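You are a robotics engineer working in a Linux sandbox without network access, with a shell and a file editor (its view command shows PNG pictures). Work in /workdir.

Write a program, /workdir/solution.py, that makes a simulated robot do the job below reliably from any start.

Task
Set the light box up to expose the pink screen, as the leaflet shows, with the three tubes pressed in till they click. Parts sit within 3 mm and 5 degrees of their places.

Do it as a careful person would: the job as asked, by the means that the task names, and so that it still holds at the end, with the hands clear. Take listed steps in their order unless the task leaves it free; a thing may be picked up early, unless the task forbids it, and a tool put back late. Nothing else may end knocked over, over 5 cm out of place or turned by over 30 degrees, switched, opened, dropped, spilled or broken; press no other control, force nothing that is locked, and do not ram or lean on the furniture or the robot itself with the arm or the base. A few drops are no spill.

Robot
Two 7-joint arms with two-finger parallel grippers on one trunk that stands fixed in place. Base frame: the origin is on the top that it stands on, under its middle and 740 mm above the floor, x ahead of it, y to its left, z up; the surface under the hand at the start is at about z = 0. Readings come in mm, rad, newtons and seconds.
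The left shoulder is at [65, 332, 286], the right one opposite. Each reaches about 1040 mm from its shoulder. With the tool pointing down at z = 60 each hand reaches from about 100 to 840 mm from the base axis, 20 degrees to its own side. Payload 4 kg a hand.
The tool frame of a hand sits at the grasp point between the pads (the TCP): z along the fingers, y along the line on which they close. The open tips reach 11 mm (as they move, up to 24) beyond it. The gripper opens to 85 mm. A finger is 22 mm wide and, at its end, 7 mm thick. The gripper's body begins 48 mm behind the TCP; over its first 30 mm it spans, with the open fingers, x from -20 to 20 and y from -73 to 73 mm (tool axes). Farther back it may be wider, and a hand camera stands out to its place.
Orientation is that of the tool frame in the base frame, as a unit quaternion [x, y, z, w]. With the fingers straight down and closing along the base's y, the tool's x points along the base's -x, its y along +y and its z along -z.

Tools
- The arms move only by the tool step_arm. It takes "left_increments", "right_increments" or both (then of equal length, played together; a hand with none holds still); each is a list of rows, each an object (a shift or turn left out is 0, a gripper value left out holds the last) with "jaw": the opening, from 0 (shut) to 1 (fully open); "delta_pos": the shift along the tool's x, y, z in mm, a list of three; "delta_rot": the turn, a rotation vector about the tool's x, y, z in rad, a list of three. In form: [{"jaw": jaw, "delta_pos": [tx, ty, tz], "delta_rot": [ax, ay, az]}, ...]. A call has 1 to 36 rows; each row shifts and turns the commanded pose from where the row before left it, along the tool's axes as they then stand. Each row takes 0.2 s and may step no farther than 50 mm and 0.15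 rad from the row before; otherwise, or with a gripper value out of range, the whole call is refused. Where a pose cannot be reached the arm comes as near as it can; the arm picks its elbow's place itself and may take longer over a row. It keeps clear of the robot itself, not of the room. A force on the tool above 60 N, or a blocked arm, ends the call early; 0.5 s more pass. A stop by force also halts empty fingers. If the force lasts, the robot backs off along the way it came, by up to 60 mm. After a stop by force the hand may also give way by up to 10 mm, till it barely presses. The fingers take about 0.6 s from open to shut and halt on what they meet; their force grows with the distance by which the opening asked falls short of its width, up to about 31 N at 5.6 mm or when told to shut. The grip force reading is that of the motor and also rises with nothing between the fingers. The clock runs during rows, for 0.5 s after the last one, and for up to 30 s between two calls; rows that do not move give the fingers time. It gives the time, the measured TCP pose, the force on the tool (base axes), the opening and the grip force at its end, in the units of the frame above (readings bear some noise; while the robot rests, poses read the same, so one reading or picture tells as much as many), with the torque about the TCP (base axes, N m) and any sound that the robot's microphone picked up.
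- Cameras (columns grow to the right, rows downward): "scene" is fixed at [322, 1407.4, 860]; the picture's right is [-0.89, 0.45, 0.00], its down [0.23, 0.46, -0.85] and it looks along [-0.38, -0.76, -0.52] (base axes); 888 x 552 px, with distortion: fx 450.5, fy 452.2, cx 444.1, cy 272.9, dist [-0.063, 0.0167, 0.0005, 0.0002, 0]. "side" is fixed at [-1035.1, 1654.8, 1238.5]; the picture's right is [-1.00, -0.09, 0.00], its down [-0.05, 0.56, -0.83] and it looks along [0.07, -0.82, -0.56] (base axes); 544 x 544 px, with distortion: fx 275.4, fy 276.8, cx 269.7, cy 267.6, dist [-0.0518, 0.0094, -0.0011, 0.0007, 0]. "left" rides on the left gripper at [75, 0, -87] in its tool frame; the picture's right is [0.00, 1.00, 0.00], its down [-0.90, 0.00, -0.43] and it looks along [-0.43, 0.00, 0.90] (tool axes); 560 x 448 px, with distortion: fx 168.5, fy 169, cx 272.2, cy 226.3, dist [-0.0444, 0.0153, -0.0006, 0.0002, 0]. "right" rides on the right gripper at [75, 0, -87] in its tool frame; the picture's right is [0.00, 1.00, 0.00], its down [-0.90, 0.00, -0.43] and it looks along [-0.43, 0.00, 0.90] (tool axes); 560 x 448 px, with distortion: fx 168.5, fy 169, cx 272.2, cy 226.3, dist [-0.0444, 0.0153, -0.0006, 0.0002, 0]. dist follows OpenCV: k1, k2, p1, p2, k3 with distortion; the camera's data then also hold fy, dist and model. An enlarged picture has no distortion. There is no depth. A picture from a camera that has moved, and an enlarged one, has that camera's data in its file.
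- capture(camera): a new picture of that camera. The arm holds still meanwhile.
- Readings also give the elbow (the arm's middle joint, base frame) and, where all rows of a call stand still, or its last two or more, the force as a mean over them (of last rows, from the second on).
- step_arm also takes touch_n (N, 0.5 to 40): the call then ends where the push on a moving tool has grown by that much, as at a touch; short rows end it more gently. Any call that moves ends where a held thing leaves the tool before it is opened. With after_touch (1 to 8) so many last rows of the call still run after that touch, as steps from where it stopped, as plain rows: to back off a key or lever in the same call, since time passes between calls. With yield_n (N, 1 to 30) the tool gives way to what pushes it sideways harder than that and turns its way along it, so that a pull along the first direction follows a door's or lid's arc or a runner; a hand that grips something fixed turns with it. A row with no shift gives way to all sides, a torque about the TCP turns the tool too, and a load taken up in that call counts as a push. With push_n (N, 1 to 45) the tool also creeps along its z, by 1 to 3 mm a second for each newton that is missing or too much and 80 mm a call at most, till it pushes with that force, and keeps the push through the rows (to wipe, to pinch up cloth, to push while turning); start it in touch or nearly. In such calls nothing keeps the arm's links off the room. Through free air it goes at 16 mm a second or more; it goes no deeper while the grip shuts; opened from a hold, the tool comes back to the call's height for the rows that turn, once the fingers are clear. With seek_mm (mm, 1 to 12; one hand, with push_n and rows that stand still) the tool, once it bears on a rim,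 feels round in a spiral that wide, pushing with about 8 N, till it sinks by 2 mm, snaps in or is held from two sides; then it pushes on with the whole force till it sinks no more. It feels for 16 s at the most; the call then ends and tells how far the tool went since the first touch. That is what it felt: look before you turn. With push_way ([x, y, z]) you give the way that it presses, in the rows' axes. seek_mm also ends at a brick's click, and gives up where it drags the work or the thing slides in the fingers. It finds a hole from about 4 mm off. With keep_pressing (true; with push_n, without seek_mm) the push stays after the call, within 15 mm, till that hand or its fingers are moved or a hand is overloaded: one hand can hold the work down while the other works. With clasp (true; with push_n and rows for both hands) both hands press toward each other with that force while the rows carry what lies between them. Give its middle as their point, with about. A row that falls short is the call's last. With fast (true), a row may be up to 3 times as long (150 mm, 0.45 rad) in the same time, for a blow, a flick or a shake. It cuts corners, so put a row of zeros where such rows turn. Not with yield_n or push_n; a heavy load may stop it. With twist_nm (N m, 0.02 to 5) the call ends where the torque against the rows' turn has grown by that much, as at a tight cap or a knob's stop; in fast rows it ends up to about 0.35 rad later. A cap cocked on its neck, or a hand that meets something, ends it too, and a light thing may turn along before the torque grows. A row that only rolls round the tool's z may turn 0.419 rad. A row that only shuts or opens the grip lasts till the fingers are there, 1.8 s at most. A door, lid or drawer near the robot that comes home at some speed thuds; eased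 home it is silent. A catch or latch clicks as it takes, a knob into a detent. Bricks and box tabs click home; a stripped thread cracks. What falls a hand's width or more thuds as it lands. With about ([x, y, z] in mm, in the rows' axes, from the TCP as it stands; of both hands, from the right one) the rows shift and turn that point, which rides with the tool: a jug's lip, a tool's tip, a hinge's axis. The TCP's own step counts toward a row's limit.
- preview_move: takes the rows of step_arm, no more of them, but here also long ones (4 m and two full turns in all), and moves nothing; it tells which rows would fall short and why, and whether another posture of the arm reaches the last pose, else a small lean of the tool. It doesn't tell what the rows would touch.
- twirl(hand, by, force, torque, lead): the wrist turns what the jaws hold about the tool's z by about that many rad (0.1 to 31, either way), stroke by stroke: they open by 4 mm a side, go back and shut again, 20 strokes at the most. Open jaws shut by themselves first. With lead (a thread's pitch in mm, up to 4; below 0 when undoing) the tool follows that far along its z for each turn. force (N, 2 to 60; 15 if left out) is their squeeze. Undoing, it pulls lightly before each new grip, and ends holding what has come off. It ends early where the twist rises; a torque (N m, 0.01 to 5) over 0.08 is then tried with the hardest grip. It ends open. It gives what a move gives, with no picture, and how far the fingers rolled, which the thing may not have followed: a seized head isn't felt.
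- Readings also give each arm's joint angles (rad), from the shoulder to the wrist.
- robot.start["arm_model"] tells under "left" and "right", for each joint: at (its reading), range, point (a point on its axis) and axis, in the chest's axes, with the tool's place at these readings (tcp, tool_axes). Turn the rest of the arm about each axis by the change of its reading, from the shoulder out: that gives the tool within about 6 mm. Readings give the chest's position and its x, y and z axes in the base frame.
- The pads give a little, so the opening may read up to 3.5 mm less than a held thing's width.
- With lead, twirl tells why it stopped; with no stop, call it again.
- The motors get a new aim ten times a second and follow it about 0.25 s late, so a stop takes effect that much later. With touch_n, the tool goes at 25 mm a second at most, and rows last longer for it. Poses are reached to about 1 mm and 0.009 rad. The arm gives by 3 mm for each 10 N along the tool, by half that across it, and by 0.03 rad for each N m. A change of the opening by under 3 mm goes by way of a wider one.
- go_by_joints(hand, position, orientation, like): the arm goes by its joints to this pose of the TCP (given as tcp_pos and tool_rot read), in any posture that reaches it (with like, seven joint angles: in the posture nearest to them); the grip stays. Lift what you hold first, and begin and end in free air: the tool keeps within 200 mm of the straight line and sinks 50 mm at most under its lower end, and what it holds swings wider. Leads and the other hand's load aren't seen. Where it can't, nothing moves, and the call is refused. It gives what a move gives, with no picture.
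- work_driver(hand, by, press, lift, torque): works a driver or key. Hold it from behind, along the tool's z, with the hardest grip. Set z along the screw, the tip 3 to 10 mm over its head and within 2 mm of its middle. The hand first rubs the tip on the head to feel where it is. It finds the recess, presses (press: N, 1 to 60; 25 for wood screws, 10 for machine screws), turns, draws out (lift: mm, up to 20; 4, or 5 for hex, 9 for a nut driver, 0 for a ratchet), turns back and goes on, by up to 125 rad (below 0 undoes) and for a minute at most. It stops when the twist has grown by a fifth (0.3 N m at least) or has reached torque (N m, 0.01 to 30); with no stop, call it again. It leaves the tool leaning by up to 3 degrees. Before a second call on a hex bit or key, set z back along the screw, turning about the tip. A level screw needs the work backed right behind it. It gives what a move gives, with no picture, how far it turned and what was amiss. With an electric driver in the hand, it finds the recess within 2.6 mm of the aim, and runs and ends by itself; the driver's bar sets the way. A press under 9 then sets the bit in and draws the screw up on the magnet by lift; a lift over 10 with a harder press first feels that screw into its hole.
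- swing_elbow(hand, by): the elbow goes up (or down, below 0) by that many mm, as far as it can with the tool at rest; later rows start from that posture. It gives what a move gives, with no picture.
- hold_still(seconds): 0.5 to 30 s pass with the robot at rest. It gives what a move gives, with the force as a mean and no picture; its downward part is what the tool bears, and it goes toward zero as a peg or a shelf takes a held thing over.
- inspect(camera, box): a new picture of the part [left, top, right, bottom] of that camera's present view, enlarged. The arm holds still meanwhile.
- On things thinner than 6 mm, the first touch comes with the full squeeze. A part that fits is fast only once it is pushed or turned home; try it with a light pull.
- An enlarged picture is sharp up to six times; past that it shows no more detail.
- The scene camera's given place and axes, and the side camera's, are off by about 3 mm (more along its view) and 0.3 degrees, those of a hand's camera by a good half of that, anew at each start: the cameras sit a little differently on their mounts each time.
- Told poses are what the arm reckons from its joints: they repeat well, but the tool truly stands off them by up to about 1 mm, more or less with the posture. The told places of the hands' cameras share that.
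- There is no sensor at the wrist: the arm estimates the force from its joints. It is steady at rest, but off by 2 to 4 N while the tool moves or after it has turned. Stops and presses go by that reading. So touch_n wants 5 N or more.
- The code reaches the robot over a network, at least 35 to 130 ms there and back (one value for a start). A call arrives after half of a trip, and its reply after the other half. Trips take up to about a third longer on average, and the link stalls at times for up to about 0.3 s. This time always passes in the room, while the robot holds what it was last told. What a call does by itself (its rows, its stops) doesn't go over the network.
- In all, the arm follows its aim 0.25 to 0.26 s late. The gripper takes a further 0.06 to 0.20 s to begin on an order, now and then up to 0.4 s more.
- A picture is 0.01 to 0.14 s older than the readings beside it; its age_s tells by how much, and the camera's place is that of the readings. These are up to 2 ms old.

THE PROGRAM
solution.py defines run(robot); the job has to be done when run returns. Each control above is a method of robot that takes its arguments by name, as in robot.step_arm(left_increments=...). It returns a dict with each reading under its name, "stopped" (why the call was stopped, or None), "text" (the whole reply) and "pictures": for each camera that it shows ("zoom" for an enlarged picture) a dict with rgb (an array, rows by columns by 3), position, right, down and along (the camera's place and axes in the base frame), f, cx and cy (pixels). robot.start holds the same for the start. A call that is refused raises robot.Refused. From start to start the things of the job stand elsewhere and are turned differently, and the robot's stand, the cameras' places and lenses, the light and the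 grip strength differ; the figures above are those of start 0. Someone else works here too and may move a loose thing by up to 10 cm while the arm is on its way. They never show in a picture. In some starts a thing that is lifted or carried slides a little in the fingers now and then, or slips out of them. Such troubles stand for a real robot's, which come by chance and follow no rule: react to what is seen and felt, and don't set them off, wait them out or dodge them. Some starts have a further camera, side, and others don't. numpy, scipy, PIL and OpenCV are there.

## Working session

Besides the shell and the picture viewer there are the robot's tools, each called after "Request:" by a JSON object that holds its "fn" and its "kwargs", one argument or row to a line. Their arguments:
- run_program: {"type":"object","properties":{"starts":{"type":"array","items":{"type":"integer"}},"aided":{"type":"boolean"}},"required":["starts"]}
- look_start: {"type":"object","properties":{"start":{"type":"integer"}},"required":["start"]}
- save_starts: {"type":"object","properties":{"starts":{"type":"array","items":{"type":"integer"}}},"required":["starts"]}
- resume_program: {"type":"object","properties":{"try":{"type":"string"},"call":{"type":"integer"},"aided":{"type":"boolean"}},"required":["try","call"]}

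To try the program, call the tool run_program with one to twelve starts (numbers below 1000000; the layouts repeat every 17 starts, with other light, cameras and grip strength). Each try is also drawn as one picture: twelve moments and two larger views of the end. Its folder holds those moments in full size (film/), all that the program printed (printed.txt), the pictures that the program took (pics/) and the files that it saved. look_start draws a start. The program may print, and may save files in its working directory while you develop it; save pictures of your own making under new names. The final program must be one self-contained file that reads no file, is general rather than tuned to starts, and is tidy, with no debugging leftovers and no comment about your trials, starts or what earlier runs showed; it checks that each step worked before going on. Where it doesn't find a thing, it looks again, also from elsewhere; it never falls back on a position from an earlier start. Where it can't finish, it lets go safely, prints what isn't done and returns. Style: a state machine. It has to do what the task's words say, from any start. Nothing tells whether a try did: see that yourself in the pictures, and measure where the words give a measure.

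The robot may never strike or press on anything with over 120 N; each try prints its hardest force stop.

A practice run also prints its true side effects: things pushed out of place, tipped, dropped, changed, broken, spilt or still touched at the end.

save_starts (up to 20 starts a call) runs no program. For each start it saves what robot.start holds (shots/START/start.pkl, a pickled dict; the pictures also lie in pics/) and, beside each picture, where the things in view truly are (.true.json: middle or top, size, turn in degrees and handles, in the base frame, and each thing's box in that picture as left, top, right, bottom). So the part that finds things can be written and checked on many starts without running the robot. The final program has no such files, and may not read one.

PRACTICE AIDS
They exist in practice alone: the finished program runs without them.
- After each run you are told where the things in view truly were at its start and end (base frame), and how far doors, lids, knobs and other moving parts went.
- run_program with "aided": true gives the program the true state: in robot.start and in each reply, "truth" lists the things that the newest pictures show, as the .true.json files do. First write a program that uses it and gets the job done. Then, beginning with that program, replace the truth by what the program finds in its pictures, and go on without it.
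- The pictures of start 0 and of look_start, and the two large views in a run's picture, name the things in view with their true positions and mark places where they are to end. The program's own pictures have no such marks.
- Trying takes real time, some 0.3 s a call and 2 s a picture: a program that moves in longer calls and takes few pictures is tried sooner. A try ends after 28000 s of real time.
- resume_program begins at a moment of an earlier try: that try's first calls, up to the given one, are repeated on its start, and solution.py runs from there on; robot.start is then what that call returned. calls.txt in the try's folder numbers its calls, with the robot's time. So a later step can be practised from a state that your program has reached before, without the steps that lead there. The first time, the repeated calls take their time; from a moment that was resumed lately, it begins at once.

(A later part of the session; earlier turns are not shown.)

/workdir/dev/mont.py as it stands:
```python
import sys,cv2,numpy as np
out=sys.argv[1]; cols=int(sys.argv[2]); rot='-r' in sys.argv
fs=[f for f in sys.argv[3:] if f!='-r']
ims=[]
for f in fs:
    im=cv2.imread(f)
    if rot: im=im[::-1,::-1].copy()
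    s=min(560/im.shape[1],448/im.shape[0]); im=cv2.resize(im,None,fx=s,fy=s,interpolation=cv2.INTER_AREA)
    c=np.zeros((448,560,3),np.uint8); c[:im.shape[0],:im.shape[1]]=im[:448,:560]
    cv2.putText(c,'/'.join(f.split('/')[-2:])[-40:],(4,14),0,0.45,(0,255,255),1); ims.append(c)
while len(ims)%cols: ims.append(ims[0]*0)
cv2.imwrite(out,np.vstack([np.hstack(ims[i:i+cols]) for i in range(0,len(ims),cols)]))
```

```bash
cd /workdir && python dev/mont.py 2>/dev/null; ls runs/029_start6/film; sed -n 765,800p runs/029_start6/log.txt | cut -c1-260; echo; sed -n 556,625p runs/029_start13/log.txt | cut -c1-260
```

```text
00_0s.png
01_64s.png
02_139s.png
03_185s.png
04_294s.png
05_463s.png
06_670s.png
07_937s.png
08_1305s.png
09_1533s.png
10_1797s.png
11_2029s.png
!! TROUBLE FORCED DROP pad out=-26
== recover pad cpu 386
  1456.2 l step 4 [305.5, 148.9, 182.3] F[-0.1, 0.7, 0.5] w31.9 G0 q3=-0.0 q7=0.8 e701 
  1457.1 l step 2 [304.8, 150.1, 228.0] F[0.8, -1.3, -1.8] w31.9 G0 q3=-0.0 q7=0.8 e705 
== survey pad cpu 386
  1458.0 l step 1 [304.1, 149.1, 250.5] F[-1.3, -0.9, -0.5] w31.9 G0 q3=-0.0 q7=0.7 e706 
  1459.6 l step 2J [303.5, 149.2, 250.5] F[-0.8, -2.6, 0.0] w85.1 G0 q3=-0.0 q7=0.7 e706 
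  1469.2 l go_b 0 [419.9, -40.2, 289.5] F[1.5, 0.7, 0.0] w85.1 G0 q3=0.0 q7=-2.4 e652 
  1472.1 l go_b 0 [420.0, 159.8, 290.5] F[0.5, -1.0, 0.5] w85.1 G0 q3=0.0 q7=-2.0 e695 
  1475.4 l go_b 0 [420.0, 360.6, 289.8] F[0.5, -1.0, 0.6] w85.1 G0 q3=0.0 q7=-1.5 e701 
  1479.3 l go_b 0 [329.6, 69.6, 289.7] F[1.0, 0.2, -1.5] w85.1 G0 q3=-0.1 q7=-0.8 e699 
  1487.6 l go_b 0 [80.0, 545.1, 340.0] F[0.8, 0.0, -0.2] w85.1 G0 q3=0.1 q7=1.5 e696 
  1499.3 r go_b 0 [420.1, 39.8, 290.1] F[-1.3, 1.3, -1.5] w85.1 G0 q3=0.0 q7=-2.4 e653 
  1502.3 r go_b 0 [420.0, -160.2, 290.0] F[-0.8, 1.7, -0.1] w85.1 G0 q3=0.0 q7=-2.0 e695 
  1505.7 r go_b 0 [419.5, -360.4, 290.1] F[0.2, 1.2, -1.1] w85.1 G0 q3=0.1 q7=-1.5 e702 
  1509.6 r go_b 0 [329.5, -69.8, 289.5] F[-2.9, 1.6, -2.7] w85.1 G0 q3=-0.0 q7=-0.8 e699 
   search#232 screen v186-193:  [360.5 166.5  56.1] yaw 90.0 tilt 0.3 sc 0.78
   search#233 leaflet v186-193:  [633.4 184.4   0. ] yaw -91.2 tilt 0.0 sc 0.42
   search#234 pad v186-193: 
   search#235 pad v186-193: 
   search#236 ring v186-193:  [ 213.9 -234.9    8.7] yaw 0.0 tilt 0.6 sc 0.66 |  [ 285.1 -248.1    8.4] yaw -1.0 tilt 25.8 sc 0.47
   search#237 tube board v186-193:  [ 343.7 -128.7   -0.2] yaw -93.3 tilt 0.0 sc 0.42 |  [320.5 490.3  -0. ] yaw -97.1 tilt 0.0 sc 0.37
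   search#238 pad board v186-193:  [ 344.  -124.1   -0.2] yaw -93.4 tilt 0.0 sc 0.50 |  [319.9 484.8  -0.1] yaw -97.2 tilt 0.0 sc 0.35
!! TROUBLE not found: pad
   TRUE [([164.0, 140.0, 29.0], 74.0, 135)]
   BELIEF [([313.0, 112.0, 130.0], -79, 1, 0.0)]
== recover pad cpu 407
  1534.6 r step 4 [329.7, -70.1, 314.6] F[-0.5, -0.7, -1.4] w85.1 G0 q3=-0.0 q7=-0.8 e701 
  1535.5 r step 2 [329.8, -70.0, 360.3] F[-0.4, 2.1, -2.4] w85.1 G0 q3=-0.0 q7=-0.8 e702 
== survey pad cpu 407
  1540.9 r go_b 0 [349.7, -20.0, 290.1] F[0.1, 0.6, 0.3] w85.1 G0 q3=0.0 q7=-2.4 e688 
  1544.0 r go_b 0 [350.0, -220.3, 290.3] F[-0.5, 2.3, -0.4] w85.1 G0 q3=0.1 q7=-1.9 e706 
  1547.8 r go_b 0 [350.3, -420.2, 289.7] F[-0.9, 1.8, -1.1] w85.1 G0 q3=0.4 q7=-1.3 e707 
  1551.5 r go_b 0 [259.9, -129.5, 290.0] F[-0.2, 1.9, -2.3] w85.1 G0 q3=-0.2 q7=-0.8 e706 
  1559.8 r go_b 0 [79.4, -545.1, 339.8] F[-0.4, 2.0, -2.0] w85.1 G0 q3=0.1 q7=1.5 e695 
  1571.5 l go_b 0 [350.0, 19.8, 290.0] F[0.8, 0.9, -0.3] w85.1 G0 q3=-0.0 q7=-2.4 e688 

   fit#175 held v[137] pad [ 301.7 -247.7   38.6] yaw 97.6 tilt 0.3 sc 0.76 d [ 0.2 -0.4 -0.4] [-0.1 -0.5  0. ]
  1015.5 r step 12 [314.0, -173.7, 179.1] F[-0.2, 0.5, 1.1] w16.0 G40 q3=-0.1 q7=-1.3 e701 
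  1018.0 r step 10 [334.7, -129.8, 178.9] F[1.4, -1.4, 2.7] w31.6 G0 q3=-0.3 q7=-0.4 e693 
!! TROUBLE FORCED DROP pad out=-27
== recover pad cpu 229
  1020.4 r step 4 [334.6, -129.1, 203.2] F[0.6, -0.4, 2.7] w31.6 G0 q3=-0.3 q7=-0.4 e697 
  1021.4 r step 2 [333.7, -129.7, 249.1] F[-1.8, -0.2, 0.4] w31.6 G0 q3=-0.3 q7=-0.4 e702 
== survey pad cpu 229
  1022.7 r step 2J [333.8, -129.6, 248.7] F[-2.2, -1.1, 1.0] w85.0 G0 q3=-0.3 q7=-0.4 e702 
  1029.2 r go_b 0 [350.1, -20.5, 290.1] F[-0.2, -2.3, 1.6] w85.0 G0 q3=-0.0 q7=-2.4 e688 
  1032.4 r go_b 0 [350.0, -219.9, 290.2] F[2.9, 1.2, 1.0] w85.0 G0 q3=0.1 q7=-1.9 e706 
  1036.2 r go_b 0 [349.8, -420.0, 289.7] F[2.1, -1.5, 0.3] w85.0 G0 q3=0.4 q7=-1.3 e707 
  1039.8 r go_b 0 [260.0, -130.0, 289.9] F[0.7, 1.1, 3.1] w85.0 G0 q3=-0.1 q7=-0.8 e706 
  1048.1 r go_b 0 [80.1, -545.0, 339.8] F[1.7, -0.4, 1.0] w85.0 G0 q3=0.1 q7=1.5 e696 
  1059.9 l go_b 0 [350.1, 20.3, 289.6] F[-0.2, -0.6, 1.1] w85.0 G0 q3=-0.0 q7=-2.4 e688 
  1063.0 l go_b 0 [349.9, 220.7, 290.0] F[-0.1, -0.3, 0.0] w85.0 G0 q3=0.1 q7=-1.9 e706 
  1066.8 l go_b 0 [350.3, 420.3, 289.3] F[-0.8, -1.3, 0.0] w85.0 G0 q3=0.4 q7=-1.3 e707 
  1070.4 l go_b 0 [259.7, 130.8, 289.7] F[1.5, -1.2, 0.7] w85.0 G0 q3=-0.2 q7=-0.8 e706 
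   search#176 screen v138-145:  [361.5 -33.2  56.1] yaw -90.0 tilt 0.7 sc 0.79
   search#177 leaflet v138-145:  [649.7 -27.9   0. ] yaw -89.9 tilt 0.0 sc 0.60
   search#178 pad v138-145: 
   search#179 pad v138-145:  [  -5.3 -228.3   79.7] yaw -11.4 tilt 136.4 sc 0.28
   search#180 ring v138-145:  [ 155.7 -307.8   -0.6] yaw -0.0 tilt 0.4 sc 0.69 |  [ 233.2 -447.7    6.7] yaw -0.2 tilt 20.5 sc 0.58
   search#181 tube board v138-145:  [361.5 255.8  -0.2] yaw -90.0 tilt 0.0 sc 0.58 |  [ 376.7 -316.7   -0.5] yaw -91.5 tilt 0.0 sc 0.40
   search#182 pad board v138-145:  [ 376.6 -320.9   -0.2] yaw -91.5 tilt 0.0 sc 0.47 |  [361.5 261.3  -0.3] yaw -90.0 tilt 0.0 sc 0.41
   TRUE [([371.0, -222.0, 35.0], 178.0, 126)]
   BELIEF [([18.0, -228.0, 55.0], -11, 136, 0.28)]
== choose pad cpu 252
   plan pad [  -5.3 -228.3   79.7] yaw -11.4 tilt 136.4 sc 0.28 right cost 0.9 at [38.   0.  36.3] lean 0 open 31.4 staging [361.1 -32.8  57.3]
== push pad cpu 252
== make_room pad cpu 252
== approach ring cpu 253
  1102.0 l go_b 0 [80.3, 545.4, 340.1] F[0.3, -1.2, -0.7] w85.0 G0 q3=0.1 q7=1.4 e695 
  1103.4 r step 2J [80.0, -544.9, 339.8] F[-1.8, 0.2, 2.2] w58.1 G0 q3=0.1 q7=1.5 e695 
  1108.0 r go_b 0 [298.8, -327.6, 249.9] F[-0.7, -2.4, 2.9] w58.1 G0 q3=-0.0 q7=0.1 e687 
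  1109.7 r step 6 [234.6, -343.6, 133.8] F[-1.8, -0.5, 2.3] w58.1 G0 q3=0.0 q7=0.1 e674 
   search#183 ring v146-146:  [ 154.  -307.9   -0.5] yaw -0.0 tilt 0.5 sc 0.72
  1112.9 r step 6 [185.6, -299.4, 69.3] F[-1.6, -1.4, 3.7] w58.1 G0 q3=-0.0 q7=-0.0 e646 
   search#184 ring v147-148:  [ 155.4 -308.2   -0.3] yaw -0.0 tilt 0.2 sc 0.77
   search#185 ring v146-148:  [ 155.7 -308.1   -0.1] yaw 0.0 tilt 0.3 sc 0.75
== grip ring cpu 254
  1115.7 r step 1 [178.7, -301.2, 58.4] F[-1.7, -1.5, 2.2] w58.1 G0 q3=-0.0 q7=-0.0 e638 
  1118.4 r step 11 T6 [163.3, -305.9, 31.0] F[2.3, 0.6, -0.8] w58.1 G0 q3=-0.0 q7=-0.0 e614 
  1120.3 r step 2J [163.5, -306.0, 31.0] F[2.8, 0.3, -1.5] w40.6 G40 q3=-0.0 q7=-0.0 e614 
  1121.8 r step 5 [163.2, -305.7, 61.1] F[-0.8, 1.7, -1.9] w40.6 G40 q3=-0.0 q7=-0.0 e642 
== carry ring cpu 254
   fit#186 held v[149] ring [ 155.3 -308.    29.7] yaw 0.0 tilt 0.2 sc 0.73 d [-0.2 -0.  -0. ] [0.1 0.1 0. ]
   fit#187 held v[149] ring [ 155.2 -308.1   29.7] yaw 0.0 tilt 0.2 sc 0.73 d [-0.3 -0.1 -0.1] [0.1 0.1 0. ]
  1124.6 r step 5 [207.8, -241.8, 60.6] F[-3.3, -3.3, 12.5] w40.6 G40 q3=-0.1 q7=-0.1 e639 
  1125.3 r step 1 [208.1, -242.8, 59.9] F[-5.2, -4.3, 20.8] w40.6 G40 q3=-0.1 q7=-0.1 e639 
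  1126.1 r step 1 [208.0, -243.3, 60.0] F[-8.0, -10.4, 38.5] w40.6 G40 q3=-0.1 q7=-0.1 e638 
  1126.8 r step 1 [206.6, -245.6, 61.5] F[-4.5, -14.5, 49.2] w40.6 G39 q3=-0.1 q7=-0.1 e636 
!! TROUBLE the right hand fell 6 mm and 2 degrees short
== recover ring cpu 254
  1129.4 r step 5 [207.7, -240.0, 75.2] F[-10.6, -6.5, 19.9] w40.6 G40 q3=-0.1 q7=-0.1 e630 
  1130.7 r step 2 [210.5, -235.3, 70.1] F[0.5, -0.2, -3.7] w38.6 G34 q3=-0.1 q7=-0.1 e632 stopped in row 2 (right hand): the force on the tool passed its limit at 75 N (the readings are from after the stop); the commanded pose is now the measured one
  1132.6 r step 19 T6 [211.0, -235.2, 58.1] F[-0.5, -0.4, 2.0] w38.6 G34 q3=-0.1 q7=-0.1 e625 TOUCH
  1133.3 r step 1 [210.6, -235.4, 58.6] F[-0.4, 0.3, 0.2] w38.6 G34 q3=-0.1 q7=-0.1 e625 
  1134.5 r step 2J [210.6, -235.4, 58.7] F[-0.1, 0.6, 1.1] w51.5 G0 q3=-0.1 q7=-0.1 e625 
  1135.8 r step 4 [222.3, -232.1, 80.0] F[-0.5, 1.0, 1.6] w51.5 G0 q3=-0.1 q7=-0.1 e637 
  1136.8 r step 2 [245.6, -225.2, 119.4] F[1.5, 1.5, 1.2] w51.5 G0 q3=-0.1 q7=-0.1 e652 
== survey ring cpu 254
  1138.7 r step 7 [320.0, -202.4, 249.8] F[-2.4, -1.0, 2.0] w51.5 G0 q3=-0.1 q7=-0.1 e669 
  1140.3 r step 2J [320.1, -202.7, 249.9] F[-0.7, -0.5, 1.7] w85.0 G0 q3=-0.1 q7=-0.1 e669 
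  1147.5 r go_b 0 [289.5, -79.8, 290.2] F[3.0, 1.7, 2.1] w85.0 G0 q3=-0.0 q7=-2.4 e704 
  1151.2 r go_b 0 [290.2, -280.4, 290.5] F[0.8, 0.4, -0.7] w85.0 G0 q3=-0.0 q7=-1.8 e702 
  1155.3 r go_b 0 [290.1, -480.2, 289.8] F[0.8, -1.0, 0.5] w85.0 G0 q3=0.2 q7=-1.0 e706 
  1160.1 r go_b 0 [200.0, -190.1, 290.0] F[-1.2, 0.1, 1.4] w85.0 G0 q3=-0.0 q7=-0.8 e694 
  1168.5 r go_b 0 [80.4, -544.7, 339.8] F[0.7, 2.1, 2.0] w85.0 G0 q3=0.1 q7=1.5 e696 
  1180.3 l go_b 0 [290.1, 80.9, 289.7] F[0.5, 0.1, 0.9] w85.0 G0 q3=-0.1 q7=-2.4 e704 
```

View /workdir/runs/029_start6/film.png

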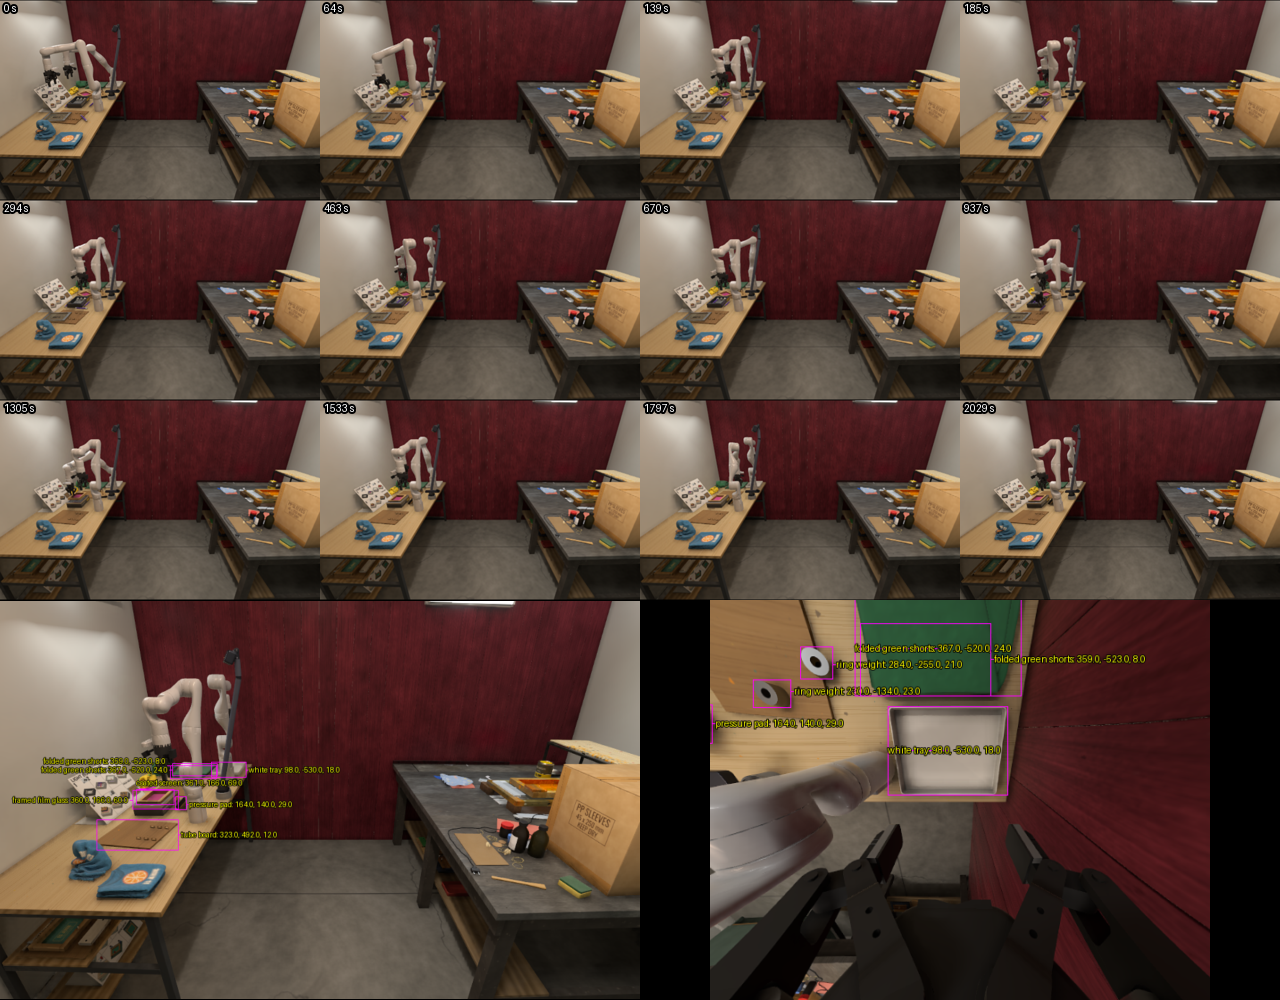

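```bash
cd /workdir && python dev/show.py 029_6 v186 v189 v190 v193 && cp /tmp/show.png /tmp/a.png && python dev/show.py 029_13 v138 v139 v141 v145 && cp /tmp/show.png /tmp/b.png; grep -n "TRUE\|BELIEF" runs/029_start10/log.txt | tail -24 | head -8
```

```text
(1120, 1400, 3)
(1120, 1400, 3)
464:   TRUE [([433.0, -13.0, 59.0], -29.0, 21)]
465:   BELIEF [([433.0, -12.0, 57.0], -29, 21, 0.71)]
560:   TRUE [([277.0, -63.0, 43.0], 62.0, 0)]
561:   BELIEF [([277.0, -63.0, 41.0], -118, 1, 0.53)]
605:   TRUE [([194.0, 66.0, 29.0], 94.0, 135)]
606:   BELIEF [([17.0, -147.0, 56.0], 113, 136, 0.31)]
734:   TRUE [([194.0, 66.0, 29.0], 94.0, 135)]
735:   BELIEF [([-17.0, -179.0, 47.0], 104, 132, 0.34)]
```

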